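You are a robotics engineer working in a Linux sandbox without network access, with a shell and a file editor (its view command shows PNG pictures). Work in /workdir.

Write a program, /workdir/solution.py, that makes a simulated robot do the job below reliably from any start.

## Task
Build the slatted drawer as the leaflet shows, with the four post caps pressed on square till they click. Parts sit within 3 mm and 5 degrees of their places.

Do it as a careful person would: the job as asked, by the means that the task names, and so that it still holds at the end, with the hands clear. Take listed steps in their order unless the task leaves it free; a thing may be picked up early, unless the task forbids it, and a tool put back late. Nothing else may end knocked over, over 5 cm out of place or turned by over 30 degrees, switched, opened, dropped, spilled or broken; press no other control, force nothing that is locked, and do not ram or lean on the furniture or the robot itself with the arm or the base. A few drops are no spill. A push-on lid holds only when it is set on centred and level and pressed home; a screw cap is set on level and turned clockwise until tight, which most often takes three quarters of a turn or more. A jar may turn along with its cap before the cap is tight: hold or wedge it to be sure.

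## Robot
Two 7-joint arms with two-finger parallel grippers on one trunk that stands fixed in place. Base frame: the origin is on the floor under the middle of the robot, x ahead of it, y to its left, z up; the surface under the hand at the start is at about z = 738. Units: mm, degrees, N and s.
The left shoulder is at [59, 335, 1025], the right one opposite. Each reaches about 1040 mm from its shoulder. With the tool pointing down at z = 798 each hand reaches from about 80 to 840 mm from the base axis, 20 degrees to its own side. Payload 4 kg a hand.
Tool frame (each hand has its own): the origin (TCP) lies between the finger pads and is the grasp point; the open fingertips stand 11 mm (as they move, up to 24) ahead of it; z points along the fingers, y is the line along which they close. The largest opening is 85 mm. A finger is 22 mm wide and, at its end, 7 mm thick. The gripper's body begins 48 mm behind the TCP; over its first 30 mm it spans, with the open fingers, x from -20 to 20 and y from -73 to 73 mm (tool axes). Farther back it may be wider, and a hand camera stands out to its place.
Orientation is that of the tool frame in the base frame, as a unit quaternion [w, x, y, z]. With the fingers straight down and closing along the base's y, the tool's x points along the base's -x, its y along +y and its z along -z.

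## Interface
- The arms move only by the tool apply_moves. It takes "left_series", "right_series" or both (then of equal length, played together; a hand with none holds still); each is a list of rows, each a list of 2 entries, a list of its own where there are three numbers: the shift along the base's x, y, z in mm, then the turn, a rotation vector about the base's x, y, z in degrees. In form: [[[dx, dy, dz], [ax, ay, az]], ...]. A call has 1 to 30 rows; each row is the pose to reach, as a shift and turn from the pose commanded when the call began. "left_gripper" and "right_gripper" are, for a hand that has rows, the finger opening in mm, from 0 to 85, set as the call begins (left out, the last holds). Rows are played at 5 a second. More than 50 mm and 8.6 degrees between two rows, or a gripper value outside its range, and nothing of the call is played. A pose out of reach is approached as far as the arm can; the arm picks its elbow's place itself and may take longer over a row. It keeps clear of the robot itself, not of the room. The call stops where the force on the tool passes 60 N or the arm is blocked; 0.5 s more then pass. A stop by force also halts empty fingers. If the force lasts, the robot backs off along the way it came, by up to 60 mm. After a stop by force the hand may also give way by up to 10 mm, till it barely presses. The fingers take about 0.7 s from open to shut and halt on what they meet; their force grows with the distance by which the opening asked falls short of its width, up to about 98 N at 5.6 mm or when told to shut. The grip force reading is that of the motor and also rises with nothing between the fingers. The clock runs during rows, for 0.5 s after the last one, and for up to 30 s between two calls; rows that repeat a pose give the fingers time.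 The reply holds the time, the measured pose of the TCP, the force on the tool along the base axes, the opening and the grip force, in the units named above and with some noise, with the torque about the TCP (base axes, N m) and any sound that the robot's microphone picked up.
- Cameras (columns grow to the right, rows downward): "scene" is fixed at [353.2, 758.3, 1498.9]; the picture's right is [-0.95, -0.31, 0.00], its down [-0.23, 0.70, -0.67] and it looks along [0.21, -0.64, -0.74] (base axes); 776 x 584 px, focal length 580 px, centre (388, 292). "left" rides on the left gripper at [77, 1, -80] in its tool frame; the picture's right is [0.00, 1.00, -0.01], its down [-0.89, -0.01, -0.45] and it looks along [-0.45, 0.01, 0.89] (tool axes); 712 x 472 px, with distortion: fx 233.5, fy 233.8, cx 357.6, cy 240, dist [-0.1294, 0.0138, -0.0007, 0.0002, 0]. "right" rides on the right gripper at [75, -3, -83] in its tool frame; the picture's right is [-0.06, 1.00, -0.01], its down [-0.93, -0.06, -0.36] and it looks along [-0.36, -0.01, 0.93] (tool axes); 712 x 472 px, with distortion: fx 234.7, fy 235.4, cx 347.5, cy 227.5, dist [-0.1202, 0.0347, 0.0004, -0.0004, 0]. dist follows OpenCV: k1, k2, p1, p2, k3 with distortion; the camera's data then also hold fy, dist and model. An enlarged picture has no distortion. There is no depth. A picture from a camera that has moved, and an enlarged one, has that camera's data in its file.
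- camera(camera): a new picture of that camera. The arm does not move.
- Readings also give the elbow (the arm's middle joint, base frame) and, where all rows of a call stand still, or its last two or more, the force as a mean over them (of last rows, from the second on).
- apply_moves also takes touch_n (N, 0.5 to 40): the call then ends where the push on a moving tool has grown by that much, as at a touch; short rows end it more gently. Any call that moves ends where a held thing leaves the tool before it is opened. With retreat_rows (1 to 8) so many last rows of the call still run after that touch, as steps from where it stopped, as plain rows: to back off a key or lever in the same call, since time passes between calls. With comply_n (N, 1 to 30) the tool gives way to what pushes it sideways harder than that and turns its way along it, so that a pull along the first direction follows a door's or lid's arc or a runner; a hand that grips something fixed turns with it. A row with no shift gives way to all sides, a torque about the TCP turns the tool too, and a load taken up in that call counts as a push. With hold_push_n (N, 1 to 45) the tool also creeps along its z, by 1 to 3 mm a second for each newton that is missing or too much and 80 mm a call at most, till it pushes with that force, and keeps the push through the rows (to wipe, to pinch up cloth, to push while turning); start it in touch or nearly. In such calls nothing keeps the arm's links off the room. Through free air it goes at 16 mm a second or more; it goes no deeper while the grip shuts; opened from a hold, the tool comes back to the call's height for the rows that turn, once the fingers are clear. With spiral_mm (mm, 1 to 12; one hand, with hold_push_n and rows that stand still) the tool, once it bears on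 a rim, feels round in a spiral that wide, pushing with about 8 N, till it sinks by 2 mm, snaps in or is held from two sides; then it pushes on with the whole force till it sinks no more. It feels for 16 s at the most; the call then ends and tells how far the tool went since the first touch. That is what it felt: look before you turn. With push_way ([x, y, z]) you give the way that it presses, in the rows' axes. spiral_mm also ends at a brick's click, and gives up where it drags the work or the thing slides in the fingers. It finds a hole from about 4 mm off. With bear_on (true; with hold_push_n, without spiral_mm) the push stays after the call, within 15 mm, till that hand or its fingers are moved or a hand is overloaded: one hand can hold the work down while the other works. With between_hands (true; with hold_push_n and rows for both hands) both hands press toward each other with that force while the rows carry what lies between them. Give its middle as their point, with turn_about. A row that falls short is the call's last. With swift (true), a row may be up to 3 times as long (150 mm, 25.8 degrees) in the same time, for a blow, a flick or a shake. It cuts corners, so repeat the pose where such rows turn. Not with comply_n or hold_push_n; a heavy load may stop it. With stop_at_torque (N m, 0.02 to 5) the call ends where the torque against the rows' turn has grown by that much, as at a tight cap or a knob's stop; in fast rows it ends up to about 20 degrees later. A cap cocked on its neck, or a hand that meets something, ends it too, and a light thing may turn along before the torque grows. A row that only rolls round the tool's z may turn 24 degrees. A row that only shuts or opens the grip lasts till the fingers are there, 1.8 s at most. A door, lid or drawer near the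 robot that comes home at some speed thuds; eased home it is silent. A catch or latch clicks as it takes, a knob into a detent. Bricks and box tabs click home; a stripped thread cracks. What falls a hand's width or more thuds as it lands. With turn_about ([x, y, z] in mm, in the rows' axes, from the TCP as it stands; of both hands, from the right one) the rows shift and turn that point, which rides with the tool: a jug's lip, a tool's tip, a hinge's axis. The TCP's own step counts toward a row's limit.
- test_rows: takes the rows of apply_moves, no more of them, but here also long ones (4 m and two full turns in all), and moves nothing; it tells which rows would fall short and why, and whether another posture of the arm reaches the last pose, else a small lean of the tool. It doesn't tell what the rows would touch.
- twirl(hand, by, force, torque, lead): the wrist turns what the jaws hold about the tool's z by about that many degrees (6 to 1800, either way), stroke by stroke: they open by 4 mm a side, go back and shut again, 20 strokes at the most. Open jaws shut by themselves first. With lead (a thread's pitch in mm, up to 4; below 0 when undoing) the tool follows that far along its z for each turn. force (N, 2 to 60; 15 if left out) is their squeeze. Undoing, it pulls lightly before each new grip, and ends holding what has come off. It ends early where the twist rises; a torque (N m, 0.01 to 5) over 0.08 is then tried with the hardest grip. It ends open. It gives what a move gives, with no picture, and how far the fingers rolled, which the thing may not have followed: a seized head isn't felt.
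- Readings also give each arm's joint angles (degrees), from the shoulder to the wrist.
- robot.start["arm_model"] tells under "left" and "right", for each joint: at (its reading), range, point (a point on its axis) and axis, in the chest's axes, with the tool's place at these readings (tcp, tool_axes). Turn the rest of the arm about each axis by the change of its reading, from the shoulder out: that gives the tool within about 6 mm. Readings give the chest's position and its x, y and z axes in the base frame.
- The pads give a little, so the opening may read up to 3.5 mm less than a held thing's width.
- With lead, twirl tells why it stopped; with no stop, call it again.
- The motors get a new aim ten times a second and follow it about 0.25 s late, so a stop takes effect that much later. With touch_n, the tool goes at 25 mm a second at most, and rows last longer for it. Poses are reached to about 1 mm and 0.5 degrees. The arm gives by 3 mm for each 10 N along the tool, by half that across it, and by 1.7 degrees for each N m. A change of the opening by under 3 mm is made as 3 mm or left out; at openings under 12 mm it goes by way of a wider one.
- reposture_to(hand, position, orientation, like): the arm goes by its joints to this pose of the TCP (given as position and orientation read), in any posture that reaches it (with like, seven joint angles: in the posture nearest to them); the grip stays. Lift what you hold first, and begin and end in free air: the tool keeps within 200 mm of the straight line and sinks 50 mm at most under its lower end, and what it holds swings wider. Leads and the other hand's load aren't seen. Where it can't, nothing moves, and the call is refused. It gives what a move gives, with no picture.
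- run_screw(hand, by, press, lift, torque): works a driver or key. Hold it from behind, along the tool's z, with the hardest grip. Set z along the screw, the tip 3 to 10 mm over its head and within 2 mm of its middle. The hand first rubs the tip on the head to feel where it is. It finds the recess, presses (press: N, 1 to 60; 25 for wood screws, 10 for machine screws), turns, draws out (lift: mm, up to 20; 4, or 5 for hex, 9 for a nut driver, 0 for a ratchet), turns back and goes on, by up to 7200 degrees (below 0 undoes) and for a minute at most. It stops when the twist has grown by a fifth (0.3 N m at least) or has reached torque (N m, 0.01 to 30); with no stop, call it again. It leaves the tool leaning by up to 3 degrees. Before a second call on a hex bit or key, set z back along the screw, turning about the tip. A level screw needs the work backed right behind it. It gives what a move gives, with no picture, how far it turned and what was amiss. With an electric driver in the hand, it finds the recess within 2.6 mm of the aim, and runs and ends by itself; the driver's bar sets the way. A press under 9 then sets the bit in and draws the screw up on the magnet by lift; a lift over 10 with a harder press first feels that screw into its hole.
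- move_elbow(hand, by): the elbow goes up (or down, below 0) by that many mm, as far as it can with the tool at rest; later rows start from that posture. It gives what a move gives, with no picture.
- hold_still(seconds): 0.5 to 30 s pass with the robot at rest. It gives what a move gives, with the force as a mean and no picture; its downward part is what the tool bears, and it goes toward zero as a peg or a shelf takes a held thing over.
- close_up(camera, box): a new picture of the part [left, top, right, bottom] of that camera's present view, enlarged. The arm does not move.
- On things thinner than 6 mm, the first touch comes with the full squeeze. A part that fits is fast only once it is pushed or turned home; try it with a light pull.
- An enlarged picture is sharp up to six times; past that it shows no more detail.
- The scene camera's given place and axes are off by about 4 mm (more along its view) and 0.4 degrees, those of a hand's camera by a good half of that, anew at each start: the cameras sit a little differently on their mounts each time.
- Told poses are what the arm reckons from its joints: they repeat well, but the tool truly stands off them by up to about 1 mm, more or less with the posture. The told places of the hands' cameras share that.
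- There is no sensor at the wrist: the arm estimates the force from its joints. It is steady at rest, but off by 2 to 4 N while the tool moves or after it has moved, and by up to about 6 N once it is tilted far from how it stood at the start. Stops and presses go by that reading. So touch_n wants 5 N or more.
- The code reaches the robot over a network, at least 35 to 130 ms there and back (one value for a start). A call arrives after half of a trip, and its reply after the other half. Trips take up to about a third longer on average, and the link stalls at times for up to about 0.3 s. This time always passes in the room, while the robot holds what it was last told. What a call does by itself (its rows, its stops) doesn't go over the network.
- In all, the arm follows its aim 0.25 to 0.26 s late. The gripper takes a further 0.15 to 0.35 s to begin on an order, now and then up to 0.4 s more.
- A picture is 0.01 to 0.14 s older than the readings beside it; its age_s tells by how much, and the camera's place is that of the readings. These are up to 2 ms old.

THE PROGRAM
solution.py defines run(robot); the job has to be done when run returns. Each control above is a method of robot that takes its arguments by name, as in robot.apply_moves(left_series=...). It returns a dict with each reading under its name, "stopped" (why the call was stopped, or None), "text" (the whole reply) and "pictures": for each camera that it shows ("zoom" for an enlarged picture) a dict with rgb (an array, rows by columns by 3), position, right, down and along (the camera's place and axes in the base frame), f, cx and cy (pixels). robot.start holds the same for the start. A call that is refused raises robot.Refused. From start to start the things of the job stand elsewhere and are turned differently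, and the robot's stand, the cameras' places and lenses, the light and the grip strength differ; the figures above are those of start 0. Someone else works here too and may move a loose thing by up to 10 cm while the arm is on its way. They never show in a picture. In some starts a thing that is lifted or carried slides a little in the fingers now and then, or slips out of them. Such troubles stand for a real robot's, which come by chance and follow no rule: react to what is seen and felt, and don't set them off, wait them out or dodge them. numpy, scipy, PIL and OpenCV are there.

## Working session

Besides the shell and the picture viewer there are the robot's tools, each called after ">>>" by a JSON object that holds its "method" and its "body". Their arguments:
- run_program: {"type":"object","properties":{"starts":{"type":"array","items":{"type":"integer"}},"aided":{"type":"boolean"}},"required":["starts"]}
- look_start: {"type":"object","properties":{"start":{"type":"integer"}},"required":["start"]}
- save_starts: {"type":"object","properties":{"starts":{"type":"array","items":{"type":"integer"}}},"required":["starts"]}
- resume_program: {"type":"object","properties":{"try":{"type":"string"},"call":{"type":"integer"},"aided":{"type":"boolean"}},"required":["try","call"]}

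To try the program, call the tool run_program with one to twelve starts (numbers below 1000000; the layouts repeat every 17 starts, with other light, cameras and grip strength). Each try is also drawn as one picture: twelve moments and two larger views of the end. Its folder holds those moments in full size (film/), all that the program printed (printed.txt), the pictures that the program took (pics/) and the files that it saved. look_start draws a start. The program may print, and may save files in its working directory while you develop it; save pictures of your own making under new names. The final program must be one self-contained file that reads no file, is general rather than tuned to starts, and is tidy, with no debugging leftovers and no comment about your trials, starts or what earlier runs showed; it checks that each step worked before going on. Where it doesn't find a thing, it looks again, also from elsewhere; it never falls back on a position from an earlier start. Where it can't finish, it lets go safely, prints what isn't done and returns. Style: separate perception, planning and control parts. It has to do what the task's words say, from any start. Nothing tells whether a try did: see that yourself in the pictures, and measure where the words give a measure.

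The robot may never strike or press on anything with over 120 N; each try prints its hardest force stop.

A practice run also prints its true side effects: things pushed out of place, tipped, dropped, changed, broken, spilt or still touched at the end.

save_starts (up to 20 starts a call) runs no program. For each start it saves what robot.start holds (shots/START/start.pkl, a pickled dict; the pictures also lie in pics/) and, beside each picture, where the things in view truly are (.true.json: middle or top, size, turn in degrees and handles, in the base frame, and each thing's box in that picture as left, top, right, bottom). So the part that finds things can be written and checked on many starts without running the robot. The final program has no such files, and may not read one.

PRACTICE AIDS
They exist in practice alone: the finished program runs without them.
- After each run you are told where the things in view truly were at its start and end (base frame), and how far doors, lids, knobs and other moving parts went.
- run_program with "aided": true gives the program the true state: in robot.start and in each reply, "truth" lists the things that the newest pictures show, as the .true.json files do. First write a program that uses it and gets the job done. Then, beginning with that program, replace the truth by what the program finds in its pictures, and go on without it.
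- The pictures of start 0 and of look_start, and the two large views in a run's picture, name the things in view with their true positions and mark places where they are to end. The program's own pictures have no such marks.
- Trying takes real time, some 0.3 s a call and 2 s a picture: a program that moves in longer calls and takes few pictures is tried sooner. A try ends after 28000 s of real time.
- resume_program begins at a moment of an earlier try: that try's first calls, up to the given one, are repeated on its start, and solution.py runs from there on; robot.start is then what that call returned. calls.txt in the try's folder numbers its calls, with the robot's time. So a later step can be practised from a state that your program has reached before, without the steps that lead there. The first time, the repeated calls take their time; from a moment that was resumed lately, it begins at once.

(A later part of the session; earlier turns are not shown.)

>>> {"method": "run_program", "body": {"starts": [102,104,106,107,108,109,111,113,114,116,117,118], "aided": true}}

```text
start 102: the program ran to its end; ended at 703 s after 351 calls; force stops 0; side effects: none; picture: runs/014_start102/film.png
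truly, at the start (base frame, mm): drawer bottom middle [531.0, 40.0, 747.0], turned -85.0 degrees; corner post middle [680.0, -174.0, 798.0], turned 140.0 degrees; corner post middle [645.0, -216.0, 798.0], turned 44.0 degrees; corner post middle [610.0, -258.0, 798.0], turned -40.0 degrees; corner post middle [575.0, -300.0, 798.0], turned -42.0 degrees; long slat middle [432.0, 406.0, 771.0], turned 74.0 degrees; long slat middle [463.0, 397.0, 771.0], turned 74.0 degrees; long slat middle [494.0, 389.0, 771.0], turned 74.0 degrees; long slat middle [525.0, 380.0, 771.0], turned 74.0 degrees; short slat middle [694.0, 316.0, 771.0], turned 71.0 degrees; short slat middle [725.0, 305.0, 771.0], turned 71.0 degrees; short slat middle [755.0, 294.0, 771.0], turned 71.0 degrees; short slat middle [785.0, 284.0, 771.0], turned 71.0 degrees; divider middle [816.0, 273.0, 795.0], turned 71.0 degrees; post cap middle [564.0, -158.0, 745.0], turned -4.0 degrees; post cap middle [326.0, -104.0, 745.0], turned 94.0 degrees
truly, at the end (base frame, mm): drawer bottom middle [535.0, 38.0, 747.0], turned -86.0 degrees; corner post middle [593.0, 151.0, 796.0], turned -176.0 degrees; corner post middle [608.0, -67.0, 796.0], turned 94.0 degrees; corner post middle [476.0, -75.0, 796.0], turned 4.0 degrees; corner post middle [461.0, 143.0, 796.0], turned -86.0 degrees; long slat middle [601.0, 42.0, 820.0], turned -86.0 degrees; long slat middle [468.0, 34.0, 820.0], turned 94.0 degrees; long slat middle [601.0, 43.0, 777.0], turned 94.0 degrees; long slat middle [468.0, 33.0, 777.0], turned 94.0 degrees; short slat middle [527.0, 147.0, 777.0], turned 4.0 degrees; short slat middle [542.0, -71.0, 777.0], turned -176.0 degrees; short slat middle [542.0, -71.0, 820.0], turned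 -176.0 degrees; short slat middle [527.0, 147.0, 820.0], turned -176.0 degrees; divider middle [535.0, 38.0, 785.0], turned -176.0 degrees; post cap middle [476.0, -75.0, 848.0], turned 93.0 degrees; post cap middle [461.0, 143.0, 848.0], turned 94.0 degrees
The drawer is built, and all four caps have clicked.

start 104: the program ran to its end; ended at 816 s after 391 calls; force stops 0; side effects: none; picture: runs/014_start104/film.png
truly, at the start (base frame, mm): drawer bottom middle [443.0, 229.0, 745.0], turned -73.0 degrees; corner post middle [592.0, 51.0, 802.0], turned 178.0 degrees; corner post middle [594.0, -11.0, 802.0], turned 6.0 degrees; corner post middle [597.0, -73.0, 802.0], turned 2.0 degrees; corner post middle [599.0, -135.0, 802.0], turned 92.0 degrees; long slat middle [313.0, 510.0, 772.0], turned 89.0 degrees; long slat middle [350.0, 509.0, 772.0], turned 89.0 degrees; long slat middle [386.0, 509.0, 772.0], turned 89.0 degrees; long slat middle [423.0, 509.0, 772.0], turned 89.0 degrees; short slat middle [542.0, 537.0, 772.0], turned -47.0 degrees; short slat middle [568.0, 562.0, 772.0], turned 134.0 degrees; short slat middle [595.0, 587.0, 772.0], turned 134.0 degrees; short slat middle [621.0, 612.0, 772.0], turned 134.0 degrees; divider middle [647.0, 638.0, 799.0], turned 134.0 degrees; post cap middle [660.0, 174.0, 742.0], turned 105.0 degrees; post cap middle [747.0, -45.0, 742.0], turned -153.0 degrees
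truly, at the end (base frame, mm): drawer bottom middle [389.0, 214.0, 745.0], turned -72.0 degrees; corner post middle [422.0, 355.0, 800.0], turned -161.0 degrees; corner post middle [498.0, 120.0, 800.0], turned 108.0 degrees; corner post middle [355.0, 74.0, 800.0], turned 18.0 degrees; corner post middle [280.0, 309.0, 800.0], turned -72.0 degrees; long slat middle [461.0, 238.0, 827.0], turned -72.0 degrees; long slat middle [317.0, 192.0, 827.0], turned -72.0 degrees; long slat middle [461.0, 237.0, 778.0], turned -72.0 degrees; long slat middle [317.0, 191.0, 778.0], turned -72.0 degrees; short slat middle [427.0, 97.0, 778.0], turned 18.0 degrees; short slat middle [351.0, 332.0, 778.0], turned -162.0 degrees; short slat middle [427.0, 97.0, 827.0], turned -162.0 degrees; short slat middle [350.0, 332.0, 827.0], turned -162.0 degrees; divider middle [389.0, 215.0, 788.0], turned -162.0 degrees; post cap middle [355.0, 74.0, 859.0], turned -162.0 degrees; post cap middle [280.0, 309.0, 859.0], turned -162.0 degrees
The drawer is built, and all four caps have clicked.

start 106: the program ran to its end; ended at 706 s after 338 calls; force stops 0; side effects: none; picture: runs/014_start106/film.png
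truly, at the start (base frame, mm): drawer bottom middle [390.0, -53.0, 752.0], turned -92.0 degrees; corner post middle [492.0, -258.0, 809.0], turned -13.0 degrees; corner post middle [478.0, -318.0, 809.0], turned -103.0 degrees; corner post middle [464.0, -377.0, 809.0], turned 171.0 degrees; corner post middle [449.0, -437.0, 809.0], turned -16.0 degrees; long slat middle [319.0, 236.0, 779.0], turned 85.0 degrees; long slat middle [355.0, 233.0, 779.0], turned 85.0 degrees; long slat middle [391.0, 230.0, 779.0], turned -95.0 degrees; long slat middle [427.0, 226.0, 779.0], turned 85.0 degrees; short slat middle [519.0, 246.0, 779.0], turned 82.0 degrees; short slat middle [554.0, 241.0, 779.0], turned 82.0 degrees; short slat middle [590.0, 235.0, 779.0], turned 82.0 degrees; short slat middle [626.0, 230.0, 779.0], turned 82.0 degrees; divider middle [661.0, 225.0, 806.0], turned 82.0 degrees; post cap middle [302.0, -359.0, 750.0], turned 94.0 degrees; post cap middle [257.0, -265.0, 750.0], turned -178.0 degrees
truly, at the end (base frame, mm): drawer bottom middle [391.0, -53.0, 752.0], turned -91.0 degrees; corner post middle [314.0, -174.0, 807.0], turned -1.0 degrees; corner post middle [320.0, 71.0, 807.0], turned -91.0 degrees; corner post middle [469.0, 67.0, 807.0], turned 179.0 degrees; corner post middle [463.0, -177.0, 807.0], turned 89.0 degrees; long slat middle [317.0, -52.0, 786.0], turned 89.0 degrees; long slat middle [466.0, -56.0, 786.0], turned 89.0 degrees; long slat middle [466.0, -56.0, 833.0], turned -91.0 degrees; long slat middle [317.0, -51.0, 833.0], turned 89.0 degrees; short slat middle [388.0, -175.0, 786.0], turned 179.0 degrees; short slat middle [394.0, 69.0, 786.0], turned 179.0 degrees; short slat middle [388.0, -176.0,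 833.0], turned 179.0 degrees; short slat middle [394.0, 69.0, 833.0], turned 179.0 degrees; divider middle [391.0, -53.0, 795.0], turned 179.0 degrees; post cap middle [469.0, 67.0, 865.0], turned 179.0 degrees; post cap middle [314.0, -174.0, 865.0], turned 179.0 degrees
The drawer is built, and all four caps have clicked.

start 107: the program ran to its end; ended at 703 s after 350 calls; force stops 0; side effects: none; picture: runs/014_start107/film.png
truly, at the start (base frame, mm): drawer bottom middle [519.0, 167.0, 739.0], turned -83.0 degrees; corner post middle [518.0, -40.0, 792.0], turned 4.0 degrees; corner post middle [522.0, -97.0, 792.0], turned -81.0 degrees; corner post middle [526.0, -155.0, 792.0], turned -82.0 degrees; corner post middle [530.0, -212.0, 792.0], turned 7.0 degrees; long slat middle [354.0, 484.0, 765.0], turned 74.0 degrees; long slat middle [386.0, 475.0, 765.0], turned 74.0 degrees; long slat middle [419.0, 466.0, 765.0], turned 74.0 degrees; long slat middle [451.0, 457.0, 765.0], turned 74.0 degrees; short slat middle [555.0, 473.0, 765.0], turned 85.0 degrees; short slat middle [589.0, 471.0, 765.0], turned 86.0 degrees; short slat middle [622.0, 469.0, 765.0], turned 86.0 degrees; short slat middle [656.0, 467.0, 765.0], turned 86.0 degrees; divider middle [689.0, 465.0, 789.0], turned 86.0 degrees; post cap middle [513.0, -294.0, 737.0], turned -134.0 degrees; post cap middle [682.0, 111.0, 737.0], turned -88.0 degrees
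truly, at the end (base frame, mm): drawer bottom middle [520.0, 168.0, 739.0], turned -83.0 degrees; corner post middle [604.0, 64.0, 790.0], turned 96.0 degrees; corner post middle [436.0, 272.0, 790.0], turned -83.0 degrees; corner post middle [574.0, 290.0, 790.0], turned -172.0 degrees; corner post middle [466.0, 46.0, 790.0], turned 8.0 degrees; long slat middle [451.0, 159.0, 815.0], turned -82.0 degrees; long slat middle [589.0, 177.0, 815.0], turned 98.0 degrees; long slat middle [589.0, 176.0, 770.0], turned 97.0 degrees; long slat middle [451.0, 158.0, 770.0], turned -83.0 degrees; short slat middle [505.0, 281.0, 770.0], turned -172.0 degrees; short slat middle [534.0, 55.0, 770.0], turned -173.0 degrees; short slat middle [505.0, 281.0, 815.0], turned -173.0 degrees; short slat middle [535.0, 55.0, 815.0], turned -173.0 degrees; divider middle [520.0, 167.0, 779.0], turned -173.0 degrees; post cap middle [604.0, 64.0, 845.0], turned -83.0 degrees; post cap middle [436.0, 272.0, 845.0], turned -83.0 degrees
The drawer is built, and all four caps have clicked.

start 108: the program ran to its end; ended at 409 s after 249 calls; force stops 0; side effects: none; picture: runs/014_start108/film.png
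truly, at the start (base frame, mm): drawer bottom middle [582.0, -73.0, 757.0], turned 170.0 degrees; corner post middle [490.0, -246.0, 809.0], turned -32.0 degrees; corner post middle [461.0, -293.0, 809.0], turned -122.0 degrees; corner post middle [431.0, -340.0, 809.0], turned -116.0 degrees; corner post middle [402.0, -387.0, 809.0], turned -127.0 degrees; long slat middle [375.0, 209.0, 782.0], turned 78.0 degrees; long slat middle [407.0, 202.0, 782.0], turned 78.0 degrees; long slat middle [439.0, 195.0, 782.0], turned 78.0 degrees; long slat middle [476.0, 210.0, 782.0], turned 78.0 degrees; short slat middle [590.0, 227.0, 782.0], turned 105.0 degrees; short slat middle [622.0, 235.0, 782.0], turned 105.0 degrees; short slat middle [653.0, 244.0, 782.0], turned 105.0 degrees; short slat middle [685.0, 252.0, 782.0], turned 105.0 degrees; divider middle [716.0, 261.0, 806.0], turned 105.0 degrees; post cap middle [301.0, -437.0, 756.0], turned -114.0 degrees; post cap middle [318.0, -77.0, 756.0], turned -170.0 degrees
truly, at the end (base frame, mm): drawer bottom middle [583.0, -72.0, 757.0], turned 169.0 degrees; corner post middle [462.0, -118.0, 807.0], turned -11.0 degrees; corner post middle [487.0, 15.0, 807.0], turned -100.0 degrees; corner post middle [521.0, -197.0, 761.0], turned -107.0 degrees; corner post middle [704.0, -26.0, 807.0], turned 170.0 degrees; long slat middle [375.0, 209.0, 782.0], turned 78.0 degrees; long slat middle [407.0, 202.0, 782.0], turned 78.0 degrees; long slat middle [439.0, 195.0, 782.0], turned 78.0 degrees; long slat middle [476.0, 210.0, 782.0], turned 78.0 degrees; short slat middle [590.0, 227.0, 782.0], turned 105.0 degrees; short slat middle [622.0, 235.0, 782.0], turned 105.0 degrees; short slat middle [653.0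, 244.0, 782.0], turned 105.0 degrees; short slat middle [685.0, 252.0, 782.0], turned 105.0 degrees; divider middle [716.0, 261.0, 806.0], turned 105.0 degrees; post cap middle [301.0, -437.0, 756.0], turned -114.0 degrees; post cap middle [318.0, -77.0, 756.0], turned -170.0 degrees
Not done: no corner post can be taken to its place. Not in place: 1 x corner post, 1 x divider, 4 x long slat, 4 x short slat, 4 x post cap

start 109: the program ran to its end; ended at 680 s after 340 calls; force stops 0; side effects: none; picture: runs/014_start109/film.png
truly, at the start (base frame, mm): drawer bottom middle [564.0, 72.0, 753.0], turned 97.0 degrees; corner post middle [568.0, -106.0, 803.0], turned -8.0 degrees; corner post middle [558.0, -159.0, 803.0], turned -101.0 degrees; corner post middle [547.0, -213.0, 803.0], turned -103.0 degrees; corner post middle [537.0, -266.0, 803.0], turned -105.0 degrees; long slat middle [483.0, 372.0, 777.0], turned 68.0 degrees; long slat middle [512.0, 361.0, 777.0], turned 68.0 degrees; long slat middle [542.0, 349.0, 777.0], turned 68.0 degrees; long slat middle [572.0, 337.0, 777.0], turned 68.0 degrees; short slat middle [676.0, 318.0, 777.0], turned -66.0 degrees; short slat middle [705.0, 331.0, 777.0], turned 114.0 degrees; short slat middle [734.0, 344.0, 777.0], turned 114.0 degrees; short slat middle [763.0, 357.0, 777.0], turned 114.0 degrees; divider middle [792.0, 370.0, 800.0], turned -66.0 degrees; post cap middle [411.0, -118.0, 751.0], turned -154.0 degrees; post cap middle [327.0, -92.0, 751.0], turned -93.0 degrees
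truly, at the end (base frame, mm): drawer bottom middle [562.0, 72.0, 753.0], turned 98.0 degrees; corner post middle [612.0, 188.0, 801.0], turned -172.0 degrees; corner post middle [643.0, -25.0, 801.0], turned 99.0 degrees; corner post middle [481.0, 170.0, 801.0], turned -82.0 degrees; corner post middle [512.0, -45.0, 801.0], turned 8.0 degrees; long slat middle [627.0, 82.0, 782.0], turned -82.0 degrees; long slat middle [497.0, 63.0, 825.0], turned -82.0 degrees; long slat middle [627.0, 82.0, 825.0], turned 98.0 degrees; long slat middle [497.0, 62.0, 782.0], turned 98.0 degrees; short slat middle [547.0, 179.0, 782.0], turned 8.0 degrees; short slat middle [578.0, -35.0, 782.0], turned -172.0 degrees; short slat middle [577.0, -35.0, 825.0], turned -171.0 degrees; short slat middle [546.0, 179.0, 825.0], turned -172.0 degrees; divider middle [562.0, 72.0, 791.0], turned 8.0 degrees; post cap middle [612.0, 188.0, 853.0], turned -82.0 degrees; post cap middle [512.0, -45.0, 853.0], turned -82.0 degrees
The drawer is built, and all four caps have clicked.

start 111: the program ran to its end; ended at 845 s after 472 calls; force stops 0; side effects: none; picture: runs/014_start111/film.png
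truly, at the start (base frame, mm): drawer bottom middle [572.0, 83.0, 746.0], turned -96.0 degrees; corner post middle [604.0, -214.0, 798.0], turned 127.0 degrees; corner post middle [637.0, -259.0, 798.0], turned 34.0 degrees; corner post middle [670.0, -305.0, 798.0], turned 121.0 degrees; corner post middle [704.0, -351.0, 798.0], turned 132.0 degrees; long slat middle [409.0, 439.0, 771.0], turned 81.0 degrees; long slat middle [442.0, 434.0, 771.0], turned 81.0 degrees; long slat middle [475.0, 429.0, 771.0], turned 81.0 degrees; long slat middle [508.0, 424.0, 771.0], turned 81.0 degrees; short slat middle [612.0, 401.0, 771.0], turned 77.0 degrees; short slat middle [644.0, 394.0, 771.0], turned 77.0 degrees; short slat middle [677.0, 386.0, 771.0], turned -104.0 degrees; short slat middle [709.0, 379.0, 771.0], turned 77.0 degrees; divider middle [741.0, 372.0, 795.0], turned 77.0 degrees; post cap middle [678.0, -19.0, 744.0], turned -102.0 degrees; post cap middle [440.0, -238.0, 744.0], turned 63.0 degrees
truly, at the end (base frame, mm): drawer bottom middle [573.0, 84.0, 746.0], turned -96.0 degrees; corner post middle [652.0, 188.0, 796.0], turned 174.0 degrees; corner post middle [630.0, -35.0, 796.0], turned 84.0 degrees; corner post middle [494.0, -21.0, 796.0], turned -6.0 degrees; corner post middle [516.0, 202.0, 796.0], turned -96.0 degrees; long slat middle [505.0, 90.0, 821.0], turned 84.0 degrees; long slat middle [641.0, 78.0, 821.0], turned 84.0 degrees; long slat middle [641.0, 76.0, 777.0], turned 84.0 degrees; long slat middle [506.0, 91.0, 777.0], turned -96.0 degrees; short slat middle [585.0, 195.0, 777.0], turned 174.0 degrees; short slat middle [562.0, -28.0, 777.0], turned 174.0 degrees; short slat middle [562.0, -28.0, 821.0], turned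 -6.0 degrees; short slat middle [622.0, 252.0, 759.0], turned 144.0 degrees; divider middle [613.0, 402.0, 795.0], turned 77.0 degrees; post cap middle [678.0, -19.0, 744.0], turned -102.0 degrees; post cap middle [440.0, -238.0, 744.0], turned 63.0 degrees
Not done: no long slat can be taken to its place. Not in place: 1 x divider, 1 x long slat, 1 x short slat, 4 x post cap

start 113: the program ran to its end; ended at 716 s after 365 calls; force stops 0; side effects: none; picture: runs/014_start113/film.png
truly, at the start (base frame, mm): drawer bottom middle [535.0, 277.0, 757.0], turned 4.0 degrees; corner post middle [704.0, 62.0, 810.0], turned -116.0 degrees; corner post middle [682.0, 7.0, 810.0], turned 67.0 degrees; corner post middle [660.0, -47.0, 810.0], turned -22.0 degrees; corner post middle [638.0, -101.0, 810.0], turned 68.0 degrees; long slat middle [287.0, 513.0, 782.0], turned 88.0 degrees; long slat middle [321.0, 511.0, 782.0], turned 88.0 degrees; long slat middle [356.0, 510.0, 782.0], turned 88.0 degrees; long slat middle [390.0, 509.0, 782.0], turned 88.0 degrees; short slat middle [534.0, 452.0, 782.0], turned 106.0 degrees; short slat middle [567.0, 462.0, 782.0], turned 106.0 degrees; short slat middle [600.0, 471.0, 782.0], turned 106.0 degrees; short slat middle [633.0, 480.0, 782.0], turned 106.0 degrees; divider middle [665.0, 490.0, 807.0], turned 106.0 degrees; post cap middle [360.0, 83.0, 755.0], turned 159.0 degrees; post cap middle [415.0, -148.0, 755.0], turned 89.0 degrees
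truly, at the end (base frame, mm): drawer bottom middle [536.0, 276.0, 757.0], turned 4.0 degrees; corner post middle [648.0, 353.0, 808.0], turned -177.0 degrees; corner post middle [656.0, 212.0, 808.0], turned 94.0 degrees; corner post middle [416.0, 339.0, 808.0], turned -86.0 degrees; corner post middle [425.0, 198.0, 808.0], turned 3.0 degrees; long slat middle [540.0, 205.0, 834.0], turned 3.0 degrees; long slat middle [531.0, 346.0, 834.0], turned 4.0 degrees; long slat middle [541.0, 205.0, 788.0], turned 4.0 degrees; long slat middle [532.0, 346.0, 788.0], turned 3.0 degrees; short slat middle [652.0, 283.0, 788.0], turned 93.0 degrees; short slat middle [421.0, 269.0, 788.0], turned 94.0 degrees; short slat middle [420.0, 269.0, 834.0], turned 94.0 degrees; short slat middle [652.0, 282.0, 834.0], turned 93.0 degrees; divider middle [536.0, 276.0, 797.0], turned 94.0 degrees; post cap middle [425.0, 198.0, 864.0], turned -177.0 degrees; post cap middle [416.0, 339.0, 864.0], turned 94.0 degrees
The drawer is built, and all four caps have clicked.

start 114: the program ran to its end; ended at 682 s after 339 calls; force stops 0; side effects: none; picture: runs/014_start114/film.png
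truly, at the start (base frame, mm): drawer bottom middle [448.0, 116.0, 750.0], turned -5.0 degrees; corner post middle [532.0, -189.0, 801.0], turned -10.0 degrees; corner post middle [522.0, -245.0, 801.0], turned -100.0 degrees; corner post middle [512.0, -300.0, 801.0], turned -106.0 degrees; corner post middle [502.0, -355.0, 801.0], turned 84.0 degrees; long slat middle [426.0, 353.0, 774.0], turned 115.0 degrees; long slat middle [455.0, 367.0, 774.0], turned 115.0 degrees; long slat middle [485.0, 381.0, 774.0], turned 115.0 degrees; long slat middle [515.0, 395.0, 774.0], turned 115.0 degrees; short slat middle [613.0, 349.0, 774.0], turned 105.0 degrees; short slat middle [645.0, 357.0, 774.0], turned 105.0 degrees; short slat middle [677.0, 366.0, 774.0], turned 105.0 degrees; short slat middle [708.0, 374.0, 774.0], turned 105.0 degrees; divider middle [740.0, 383.0, 799.0], turned 105.0 degrees; post cap middle [512.0, -436.0, 748.0], turned -17.0 degrees; post cap middle [403.0, -69.0, 748.0], turned -146.0 degrees
truly, at the end (base frame, mm): drawer bottom middle [448.0, 117.0, 750.0], turned -5.0 degrees; corner post middle [565.0, 175.0, 800.0], turned 175.0 degrees; corner post middle [331.0, 58.0, 800.0], turned -5.0 degrees; corner post middle [554.0, 39.0, 800.0], turned 85.0 degrees; corner post middle [343.0, 194.0, 800.0], turned -95.0 degrees; long slat middle [454.0, 185.0, 824.0], turned 175.0 degrees; long slat middle [454.0, 185.0, 780.0], turned -5.0 degrees; long slat middle [442.0, 49.0, 824.0], turned 175.0 degrees; long slat middle [442.0, 49.0, 780.0], turned 175.0 degrees; short slat middle [337.0, 127.0, 780.0], turned -95.0 degrees; short slat middle [560.0, 107.0, 780.0], turned -95.0 degrees; short slat middle [337.0, 126.0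, 824.0], turned -95.0 degrees; short slat middle [560.0, 107.0, 824.0], turned -95.0 degrees; divider middle [448.0, 117.0, 789.0], turned -95.0 degrees; post cap middle [554.0, 39.0, 853.0], turned 85.0 degrees; post cap middle [343.0, 194.0, 853.0], turned 175.0 degrees
The drawer is built, and all four caps have clicked.

start 116: the program ran to its end; ended at 689 s after 375 calls; force stops 0; side effects: none; picture: runs/014_start116/film.png
truly, at the start (base frame, mm): drawer bottom middle [553.0, 96.0, 740.0], turned -108.0 degrees; corner post middle [598.0, -159.0, 789.0], turned 137.0 degrees; corner post middle [566.0, -202.0, 789.0], turned -127.0 degrees; corner post middle [533.0, -246.0, 789.0], turned 141.0 degrees; corner post middle [501.0, -289.0, 789.0], turned -38.0 degrees; long slat middle [347.0, 337.0, 763.0], turned 104.0 degrees; long slat middle [378.0, 345.0, 763.0], turned 104.0 degrees; long slat middle [408.0, 353.0, 763.0], turned 104.0 degrees; long slat middle [439.0, 360.0, 763.0], turned 104.0 degrees; short slat middle [543.0, 326.0, 763.0], turned -80.0 degrees; short slat middle [574.0, 331.0, 763.0], turned 100.0 degrees; short slat middle [605.0, 336.0, 763.0], turned -80.0 degrees; short slat middle [636.0, 341.0, 763.0], turned 100.0 degrees; divider middle [670.0, 330.0, 787.0], turned 101.0 degrees; post cap middle [388.0, 154.0, 738.0], turned -131.0 degrees; post cap middle [416.0, -326.0, 738.0], turned 125.0 degrees
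truly, at the end (base frame, mm): drawer bottom middle [555.0, 96.0, 740.0], turned -108.0 degrees; corner post middle [650.0, 178.0, 787.0], turned 162.0 degrees; corner post middle [526.0, 218.0, 787.0], turned -108.0 degrees; corner post middle [584.0, -26.0, 787.0], turned 72.0 degrees; corner post middle [460.0, 15.0, 787.0], turned -18.0 degrees; long slat middle [617.0, 76.0, 811.0], turned -108.0 degrees; long slat middle [493.0, 116.0, 811.0], turned -108.0 degrees; long slat middle [493.0, 117.0, 769.0], turned 72.0 degrees; long slat middle [617.0, 76.0, 769.0], turned 72.0 degrees; short slat middle [522.0, -6.0, 769.0], turned -18.0 degrees; short slat middle [588.0, 198.0, 769.0], turned 162.0 degrees; short slat middle [522.0, -6.0, 811.0], turned -18.0 degrees; short slat middle [588.0, 198.0, 811.0], turned 162.0 degrees; divider middle [555.0, 96.0, 777.0], turned 162.0 degrees; post cap middle [388.0, 154.0, 738.0], turned -131.0 degrees; post cap middle [416.0, -326.0, 738.0], turned 125.0 degrees
Not done: no long slat can be taken to its place. Not in place: 1 x long slat, 4 x post cap

start 117: the program ran to its end; ended at 706 s after 378 calls; force stops 0; side effects: none; picture: runs/014_start117/film.png
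truly, at the start (base frame, mm): drawer bottom middle [596.0, -92.0, 745.0], turned -2.0 degrees; corner post middle [555.0, -307.0, 801.0], turned -93.0 degrees; corner post middle [552.0, -368.0, 801.0], turned -93.0 degrees; corner post middle [549.0, -429.0, 801.0], turned -3.0 degrees; corner post middle [546.0, -491.0, 801.0], turned 87.0 degrees; long slat middle [504.0, 216.0, 772.0], turned 66.0 degrees; long slat middle [537.0, 201.0, 772.0], turned 66.0 degrees; long slat middle [570.0, 187.0, 772.0], turned 66.0 degrees; long slat middle [603.0, 173.0, 772.0], turned 66.0 degrees; short slat middle [645.0, 107.0, 772.0], turned 82.0 degrees; short slat middle [680.0, 101.0, 772.0], turned 82.0 degrees; short slat middle [716.0, 96.0, 772.0], turned 82.0 degrees; short slat middle [751.0, 91.0, 772.0], turned 82.0 degrees; divider middle [787.0, 86.0, 799.0], turned 82.0 degrees; post cap middle [736.0, -411.0, 743.0], turned -162.0 degrees; post cap middle [544.0, -573.0, 743.0], turned 56.0 degrees
truly, at the end (base frame, mm): drawer bottom middle [596.0, -92.0, 745.0], turned -3.0 degrees; corner post middle [721.0, -24.0, 799.0], turned 177.0 degrees; corner post middle [714.0, -172.0, 799.0], turned 87.0 degrees; corner post middle [470.0, -160.0, 799.0], turned -3.0 degrees; corner post middle [478.0, -12.0, 799.0], turned -93.0 degrees; long slat middle [592.0, -166.0, 778.0], turned -3.0 degrees; long slat middle [591.0, -166.0, 826.0], turned -3.0 degrees; long slat middle [600.0, -18.0, 826.0], turned -3.0 degrees; long slat middle [600.0, -18.0, 778.0], turned 177.0 degrees; short slat middle [718.0, -99.0, 778.0], turned 87.0 degrees; short slat middle [474.0, -86.0, 778.0], turned 87.0 degrees; short slat middle [475.0, -86.0, 826.0],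 turned 87.0 degrees; short slat middle [718.0, -99.0, 826.0], turned 87.0 degrees; divider middle [596.0, -92.0, 788.0], turned 87.0 degrees; post cap middle [736.0, -411.0, 743.0], turned -162.0 degrees; post cap middle [495.0, -561.0, 743.0], turned 53.0 degrees
Not done: no short slat can be taken to its place. Not in place: 1 x short slat, 4 x post cap

start 118: the program ran to its end; ended at 691 s after 343 calls; force stops 0; side effects: none; picture: runs/014_start118/film.png
truly, at the start (base frame, mm): drawer bottom middle [526.0, 36.0, 752.0], turned -95.0 degrees; corner post middle [545.0, -175.0, 808.0], turned -14.0 degrees; corner post middle [527.0, -234.0, 808.0], turned -112.0 degrees; corner post middle [510.0, -293.0, 808.0], turned -112.0 degrees; corner post middle [493.0, -352.0, 808.0], turned 158.0 degrees; long slat middle [409.0, 344.0, 779.0], turned 86.0 degrees; long slat middle [445.0, 342.0, 779.0], turned 86.0 degrees; long slat middle [481.0, 340.0, 779.0], turned 86.0 degrees; long slat middle [517.0, 338.0, 779.0], turned 86.0 degrees; short slat middle [570.0, 287.0, 779.0], turned 83.0 degrees; short slat middle [605.0, 283.0, 779.0], turned 83.0 degrees; short slat middle [641.0, 278.0, 779.0], turned 83.0 degrees; short slat middle [677.0, 274.0, 779.0], turned 83.0 degrees; divider middle [712.0, 270.0, 806.0], turned 83.0 degrees; post cap middle [328.0, -95.0, 750.0], turned -98.0 degrees; post cap middle [322.0, 26.0, 750.0], turned 57.0 degrees
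truly, at the end (base frame, mm): drawer bottom middle [526.0, 38.0, 752.0], turned -95.0 degrees; corner post middle [611.0, 152.0, 806.0], turned 175.0 degrees; corner post middle [463.0, 165.0, 806.0], turned -95.0 degrees; corner post middle [441.0, -78.0, 806.0], turned -5.0 degrees; corner post middle [589.0, -91.0, 806.0], turned 85.0 degrees; long slat middle [452.0, 45.0, 833.0], turned -95.0 degrees; long slat middle [600.0, 31.0, 833.0], turned 85.0 degrees; long slat middle [452.0, 45.0, 785.0], turned 85.0 degrees; long slat middle [600.0, 31.0, 785.0], turned 85.0 degrees; short slat middle [516.0, -84.0, 785.0], turned 175.0 degrees; short slat middle [537.0, 159.0, 785.0], turned 175.0 degrees; short slat middle [516.0, -84.0, 833.0], turned 175.0 degrees; short slat middle [537.0, 159.0, 833.0], turned 175.0 degrees; divider middle [526.0, 38.0, 795.0], turned 175.0 degrees; post cap middle [611.0, 152.0, 865.0], turned -5.0 degrees; post cap middle [589.0, -91.0, 865.0], turned 85.0 degrees
The drawer is built, and all four caps have clicked.
```

```bash
cd /workdir; cat > dev/sum.sh <<'E'
#!/bin/bash
for r in /workdir/runs/$1*; do echo "== ${r##*/} snaps $(grep -c 'heard: snap' $r/log.txt) $(grep END $r/log.txt | cut -c16-)"; grep -E "TROUBLE|!|side view|Error|REFUSED|HANDOVER" $r/log.txt | grep -vE "heard: snap$|reposture_to $" | sed -E 's/side view \[[^]]*\]/side view/; s/; the commanded.*//' | cut -c1-150; done
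E
chmod +x dev/sum.sh; dev/sum.sh 014
```

```text
== 014_start102 snaps 4 cpu 41 n=15 worst shift 2.1 corner post yaw 1 post cap tilt 0 corner post
== 014_start104 snaps 4 cpu 44 n=15 worst shift 2.3 post cap yaw 1 corner post tilt 0 corner post
 68  147.4 TROUBLE the drawer bottom is not where it was seen
219  449.9   side view [0.2 -0.3 0.4 | -0.1 -0.1 0.2]
== 014_start106 snaps 4 cpu 42 n=15 worst shift 2.2 corner post yaw 0 corner post tilt 0 corner post
== 014_start107 snaps 4 cpu 38 n=15 worst shift 2.1 corner post yaw 1 corner post tilt 0 corner post
202  409.9   side view [0.1 0.0 -12.2 | 0.8 -11.2 0.7]
== 014_start108 snaps 0 cpu 62 n=15 worst shift 372.2 post cap yaw 96 corner post tilt 90 corner post
 82  164.6    ! apply_moves heard: thud / stopped in row 8 (right hand): the held thing left the tool
 83  165.8 TROUBLE a corner post slipped out of the right hand
144  261.2 TROUBLE no corner post can be taken to its place
178  301.6 TROUBLE no corner post can be taken to its place
213  345.9 TROUBLE no corner post can be taken to its place
247  393.9 TROUBLE no corner post can be taken to its place
== 014_start109 snaps 4 cpu 41 n=15 worst shift 2.3 corner post yaw 1 corner post tilt 0 corner post
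== 014_start111 snaps 0 cpu 65 n=15 worst shift 320.6 divider yaw 83 divider tilt 0 corner post
158  327.8 TROUBLE no long slat can be taken to its place
220  430.4 TROUBLE a divider does not stand as it was put
275  521.3    ! apply_moves heard: thud / stopped in row 15 (left hand): the held thing left the tool
276  522.6 TROUBLE a short slat slipped out of the left hand
346  647.4   side view [-2.6 0.3 -0.3 | 0.1 -12.5 1.0]
359  680.7   side view [-1.9 -0.1 0.9 | -0.0 -12.8 0.7]
367  699.1 TROUBLE no short slat can be taken to its place
402  744.3 TROUBLE no short slat can be taken to its place
436  789.4 TROUBLE no long slat can be taken to its place
470  834.0 TROUBLE no long slat can be taken to its place
== 014_start113 snaps 4 cpu 40 n=15 worst shift 3.3 corner post yaw 1 corner post tilt 0 corner post
158  312.0   side view [1.0 0.1 -0.7 | 0.1 -4.6 0.7]
173  347.5   side view [2.4 0.2 -0.2 | 0.3 18.0 0.5]
== 014_start114 snaps 4 cpu 42 n=15 worst shift 2.5 post cap yaw 0 corner post tilt 0 corner post
== 014_start116 snaps 0 cpu 62 n=15 worst shift 357.5 post cap yaw 37 post cap tilt 0 corner post
269  541.0 TROUBLE a post cap is not where it was seen
304  584.8 TROUBLE no long slat can be taken to its place
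340  637.4 TROUBLE no long slat can be taken to its place
374  680.8 TROUBLE no long slat can be taken to its place
== 014_start117 snaps 0 cpu 56 n=15 worst shift 417.8 post cap yaw 34 post cap tilt 0 corner post
275  573.6 TROUBLE a post cap is not where it was seen
309  613.4 TROUBLE no short slat can be taken to its place
343  658.1 TROUBLE no short slat can be taken to its place
377  699.9 TROUBLE no short slat can be taken to its place
== 014_start118 snaps 4 cpu 42 n=15 worst shift 2.9 corner post yaw 0 corner post tilt 0 corner post
```

```bash
cd /workdir && L() { awk -v a=$2 -v b=$3 '$1>=a && $1<=b' runs/$1/log.txt | cut -c1-150; }; L 014_start116 300 304 | grep -E "confirm" | awk '$6<0.75 || $8>3 || $9>3'; L 014_start117 305 309 | grep confirm | awk '$6<0.75|| $8>3 || $9>3'; echo; grep -m14 "find long" runs/014_start111/log.txt; L 014_start111 158 200 | grep -E "find"; L 014_start111 213 220; echo; L 014_start104 205 219; echo; L 014_start107 186 202; echo; L 014_start113 142 180 | grep -v side
```

```text
304  584.8   confirm long slat 0.83 0.42 1.5 4.2 err(1.0 0.1 -1.5, 0.1 tilt 0) 
304  584.8   confirm short slat 0.61 0.45 1.2 3.4 err(0.2 0.0 -1.9, 0.1 tilt 0) 
304  584.8   confirm long slat 0.76 0.76 2.2 5.6 err(0.8 0.1 -1.6, 0.1 tilt 0) 
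304  584.8   confirm divider 0.88 0.75 0.2 0.8 err(0.3 0.4 -0.6, 0.1 tilt 0) 
309  613.4   confirm short slat 0.93 0.22 2.7 5.5 err(-0.5 -0.3 -0.9, 0.1 tilt 0) 
309  613.4   confirm divider 0.9 0.8 0.7 0.7 err(-0.5 -0.5 -0.4, 0.1 tilt 0) 

 58  101.0 find long slat [476. 432. 789.] 82 0.92 0.91 [0.3 0.2]
 58  101.0 find long slat [442. 434. 789.] 82 0.86 0.86 [0.3 0.2]
 58  101.0 find long slat [410. 440. 789.] 82 0.72 0.7 [0.3 0.2]
 58  101.0 find long slat [508. 426. 789.] 82 0.86 0.85 [0.3 0.2]
192  369.9 find long slat [410. 440. 789.] 82 0.93 0.88 [0.3 0.3]
192  369.9 find long slat [442. 434. 789.] 82 0.86 0.86 [0.3 0.3]
192  369.9 find long slat [476. 432. 789.] 82 0.85 0.82 [0.3 0.2]
436  789.4 find long slat [502.  94. 789.] 84 0.85 0.6 [0.5 0.2]
470  834.0 find long slat [490.  90. 789.] 84 0.84 0.39 [0.7 0.2]
192  369.9 find long slat [410. 440. 789.] 82 0.93 0.88 [0.3 0.3]
192  369.9 find long slat [442. 434. 789.] 82 0.86 0.86 [0.3 0.3]
192  369.9 find long slat [476. 432. 789.] 82 0.85 0.82 [0.3 0.2]
215  422.8   track short rack 0.91 0.8 [-0.3 -0.2 -1.1 | 0.0 0.0 -0.2] [0.1 0.1 0.2] 
217  427.4   sunk divider (0, 0) [1.2] to -0.4 [0.4 0.4] [-1.3, -0.1, 0.8]
220  430.4   track short rack 0.85 0.78 [0.1 0.1 -1.2 | 0.0 0.1 -0.0] [0.1 0.1 0.2] 
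220  430.4   confirm divider 0.88 0.74 7.7 0.5 err(-0.8 -0.7 -1.0, 0.1 tilt 0) 
220  430.4 TROUBLE a divider does not stand as it was put

207  422.1   gripped 8.4 8.5 78.5
210  430.4   track drawer bottom 0.84 0.83 [0.7 0.5 -2.3 | -0.0 -0.1 0.3] [0.1 0.1 0.1] 
212  434.1   sunk long slat (0, 0) [1.2] to 97.2 [ 1.1 -0. ] [0.8, 0.6, -0.5]
213  435.2   sunk long slat (0, 0) [1.2] to 96.9 [ 1.  -0.2] [-0.2, 0.2, 1.2]
215  440.5   sunk long slat (0, 0) [] to 96.1 [0.8 0.5] [-0.7, 1.9, 0.6]
219  449.9   side view [0.24 0.25 0.27 0.33 0.43 0.97 0.33 0.2  0.25 0.25 0.23] [0.2 -0.3 0.4 | -0.1 -0.1 0.2]
219  449.9   examine 0.0 [0.0 0.3 0.3 | 0.0 0.0 0.0]  err(0.2 0.2 0.3, -0.2 tilt 45)

187  376.8   track long rack 0.9 0.62 [-0.6 0.5 -0.4 | -0.1 -0.0 -0.1] [0.2 0.1 0.2] 
187  376.8   pinpoint long slat 1.0 0.95 [0.2 0.4 -0.0 | -0.0 -0.0 -0.1] [0.3 0.1] err(-0.2 0.1 -0.6, 0.2 tilt 0) 
190  382.3   gripped 8.0 7.9 56.8
193  390.6   track drawer bottom 0.89 0.86 [0.0 0.1 -0.9 | -0.2 0.1 0.1] [0.1 0.1 0.2] 
195  394.1   sunk long slat (0, 0) [1.2] to 45.7 [ 1.  -0.3] [-0.9, -1.9, 0.6]
196  395.2   sunk long slat (0, 0) [1.2] to 46.2 [ 0.4 -0.3] [-0.6, -1.5, 1.5]
198  400.5   sunk long slat (0, 0) [] to 44.3 [ 1.2 -0.3] [0.0, -2.1, 0.1]
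202  409.9   side view [0.22 0.19 0.3  0.97 0.97 0.2  0.25 0.19 0.17 0.21 0.16] [0.1 0.0 -12.2 | 0.8 -11.2 0.7]
202  409.9   examine 0.0 [2.8 -13.3 -13.2 | -0.0 -7.9 7.9]  err(0.0 -0.3 0.5, 0.0 tilt 47)

143  281.0   track long rack 0.94 0.8 [-0.4 -0.5 -0.8 | -0.1 0.1 -0.1] [0.1 0.1 0.1] 
143  281.0   pinpoint long slat 1.0 1.0 [0.0 0.6 -0.0 | 0.0 0.0 0.0] [0.4 0.1] err(-1.0 -1.0 -0.1, -0.2 tilt 0) 
146  286.6   gripped 8.0 8.0 96.7
149  292.9   track drawer bottom 0.94 0.94 [-0.3 -0.1 -1.0 | 0.2 -0.1 -0.1] [0.1 0.1 0.2] 
151  296.8   sunk long slat (0, 0) [1.2] to 86.0 [ 0.8 -0. ] [-1.1, 1.6, 1.3]
152  298.0   sunk long slat (0, 0) [1.2] to 86.0 [ 1.1 -0.1] [-1.6, 0.7, 0.7]
154  303.2   sunk long slat (0, 0) [] to 85.1 [1.2 0.4] [-1.1, 0.2, 3.0]
158  312.0   examine 0.0 [1.9 -2.5 -2.5 | 0.0 -3.3 3.2]  err(1.0 -0.1 0.7, -0.3 tilt 45)
161  319.1   track drawer bottom 0.94 0.94 [-0.0 -0.1 -0.5 | 0.1 -0.1 -0.0] [0.1 0.1 0.2] 
163  322.7   sunk long slat (0, 0) [1.2] to 89.2 [-0.2 -0.2] [0.1, -0.2, 0.8]
164  324.6   sunk long slat (0, 0) [1.2] to 78.0 [-1.1 -0.5] [-0.3, 1.4, -0.4]
165  325.9   sunk long slat (0, 0) [1.2] to 76.5 [-0.6 -0.5] [0.0, 1.0, 0.8]
168  335.0   sunk long slat (0, 0) [] to 23.0 [-0.4 -0.6] [-1.9, 1.5, -0.1]
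169  336.2   sunk long slat (0, 0) [] to 23.0 [ 0.4 -0.2] [-2.1, 1.6, 0.8]
173  347.5   examine 0.0 [-0.2 7.7 7.8 | 0.1 12.8 -12.7]  err(1.0 -0.5 0.2, 0.0 tilt 46)
176  354.6   track drawer bottom 0.93 0.93 [0.2 -0.0 -0.8 | 0.1 -0.1 0.2] [0.1 0.1 0.2] 
179  364.7   sunk long slat (1.5, 0) [1.2] to 0.8 [ 0.3 -0. ] [-0.2, -0.1, -0.2]
```

```bash
cd /workdir && grep -E "fixture" runs/014_start111/log.txt | cut -c1-150; grep -m1 -A23 stock runs/014_start111/log.txt | grep long; awk '$1>=146 && $1<=159' runs/014_start111/log.txt | cut -c1-150; grep TRANSFER runs/014_start111/log.txt | cut -c1-100;  awk '$1==192' runs/014_start111/log.txt | grep -v find | cut -c1-100
```

```text
 58  101.0 fixture post holder 4 1.93 [-29.  -0.  19.] [87.  0. 19.] [-87.  -0.  18.] [29. -0. 19.]
 58  101.0 fixture long rack 4 1.36 [-0. -9. 12.] [ 0. 26. 12.] [ -0. -43.  12.] [-0. 60. 11.]
 58  101.0 fixture short rack 5 1.62 [-0. 34. 12.] [-0. 68. 12.] [-0. -0. 12.] [ -0. -34.  12.] [  0. -69.  26.]
   long slat err(0.3 0.3 -0.6, 0.4 tilt 0) 
   long rack at(467 431 751, 81) 
146  302.4   track short rack 0.92 0.87 [-0.0 -0.2 -0.6 | 0.0 -0.1 0.0] [0.1 0.1 0.1] 
146  302.4   pinpoint short slat 0.98 0.98 [0.1 -0.1 0.0 | 0.0 0.0 -0.2] [0.3 0.1] err(0.3 0.1 -0.7, 0.1 tilt 0) 
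149  307.8   gripped 7.6 7.8 19.7
152  314.5   track drawer bottom 0.86 0.82 [0.4 -0.1 -2.2 | 0.1 -0.1 -0.1] [0.1 0.1 0.1] 
155  324.7   sunk short slat (0, 0) [1.2] to 1.1 [ 0.2 -0.1] [-2.1, 1.2, 1.6]
158  327.8   track drawer bottom 0.9 0.88 [-0.7 -0.2 -2.4 | -0.0 -0.2 0.0] [0.1 0.1 0.1] 
158  327.8   confirm short slat 0.91 0.46 1.4 1.0 err(-0.9 -0.5 -1.8, 0.3 tilt 0) 
158  327.8 TROUBLE no long slat can be taken to its place
 58  101.0 TRANSFER corner post left tilt 20 cost 6.6 seat [116. -71.   0.]
 74  147.7 TRANSFER corner post right tilt 10 cost 2.3 seat [116.  71.   0.]
 88  178.5 TRANSFER corner post right tilt 0 cost 1.2 seat [-116.   71.    0.]
101  204.4 TRANSFER corner post right tilt 0 cost 0.8 seat [-116.  -71.    0.]
114  226.9 TRANSFER long slat left tilt 0 cost 2.8 seat [ 0. 71.  0.]
130  267.0 TRANSFER short slat left tilt 0 cost 2.6 seat [-116.    0.    0.]
144  297.4 TRANSFER short slat left tilt 0 cost 2.6 seat [116.   0.   0.]
192  369.9 TRANSFER long slat left tilt 0 cost 2.3 seat [  0. -71.   0.]
207  408.5 TRANSFER divider left tilt 0 cost 1.2 stopover [ 0. 68. 27.]
254  474.1 TRANSFER short slat left tilt 0 cost 2.6 seat [-116.    0.   45.]
268  504.8 TRANSFER short slat left tilt 0 cost 2.5 seat [116.   0.  45.]
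312  566.2 TRANSFER long slat left tilt 0 cost 2.3 seat [ 0. 71. 45.]
327  603.1 TRANSFER long slat left tilt 0 cost 2.0 seat [  0. -71.  45.]
192  369.9   track drawer bottom 0.89 0.87 [0.9 0.2 -2.7 | -0.1 0.2 0.1] [0.1 0.1 0.1] 
192  369.9   track post holder 0.92 0.9 [-1.0 0.1 1.3 | -0.1 -0.1 -0.1] [0.2 0.1 0.3] 
192  369.9   track long rack 0.72 0.64 [-6.5 1.6 -2.4 | 0.0 -0.1 -0.0] [0.3 0.2 0.4] 
192  369.9   track short rack 0.91 0.88 [0.1 -0.3 -0.1 | 0.0 -0.0 0.1] [0.2 0.2 0.2] 
192  369.9   track post cap 0.97 0.95 [0.2 0.0 -0.3 | -0.0 -0.0 0.4] [0.2 0.2 0.4] 
192  369.9   track post cap 0.9 0.85 [0.0 0.1 -0.3 | 0.0 -0.0 0.2] [0.2 0.2 0.4] 
192  369.9   track post cap 0.96 0.93 [0.7 0.0 -0.0 | 0.0 -0.0 0.5] [0.4 0.3 0.6] 
192  369.9   track post cap 0.94 0.92 [0.3 0.1 -0.8 | 0.0 0.0 0.1] [0.2 0.2 0.3] 
192  369.9   confirm short slat 0.91 0.91 0.3 1.0 err(-0.2 0.1 -0.0, 0.4 tilt 0) 
192  369.9   confirm short slat 0.95 0.94 0.2 0.5 err(-0.2 -0.3 0.4, 0.3 tilt 0) 
192  369.9   confirm divider 0.97 0.92 0.1 0.3 err(0.6 -0.1 -0.4, 0.1 tilt 0) 
192  369.9   confirm corner post 0.89 0.89 0.9 0.4 err(1.4 1.0 -0.3, 0.3 tilt 0) 
192  369.9   confirm corner post 0.88 0.86 1.2 0.5 err(0.5 0.5 -0.7, 0.3 tilt 0) 
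192  369.9   confirm corner post 0.92 0.9 0.6 1.2 err(0.4 -0.2 -0.8, 1.3 tilt 0) 
192  369.9   confirm corner post 0.89 0.88 0.8 0.3 err(1.3 -0.8 -0.4, 0.3 tilt 0) 
192  369.9   confirm long slat 0.95 0.68 1.8 0.2 err(0.5 -0.3 -2.3, 0.3 tilt 0) 
192  369.9   confirm short slat 0.87 0.72 0.9 0.8 err(-0.1 0.0 -2.2, -0.7 tilt 0) 
192  369.9   confirm short slat 0.85 0.77 0.7 0.4 err(0.0 -0.2 -2.1, 0.3 tilt 0) 
192  369.9 stock 
192  369.9 TRANSFER long slat left tilt 0 cost 2.3 seat [  0. -71.   0.]
```

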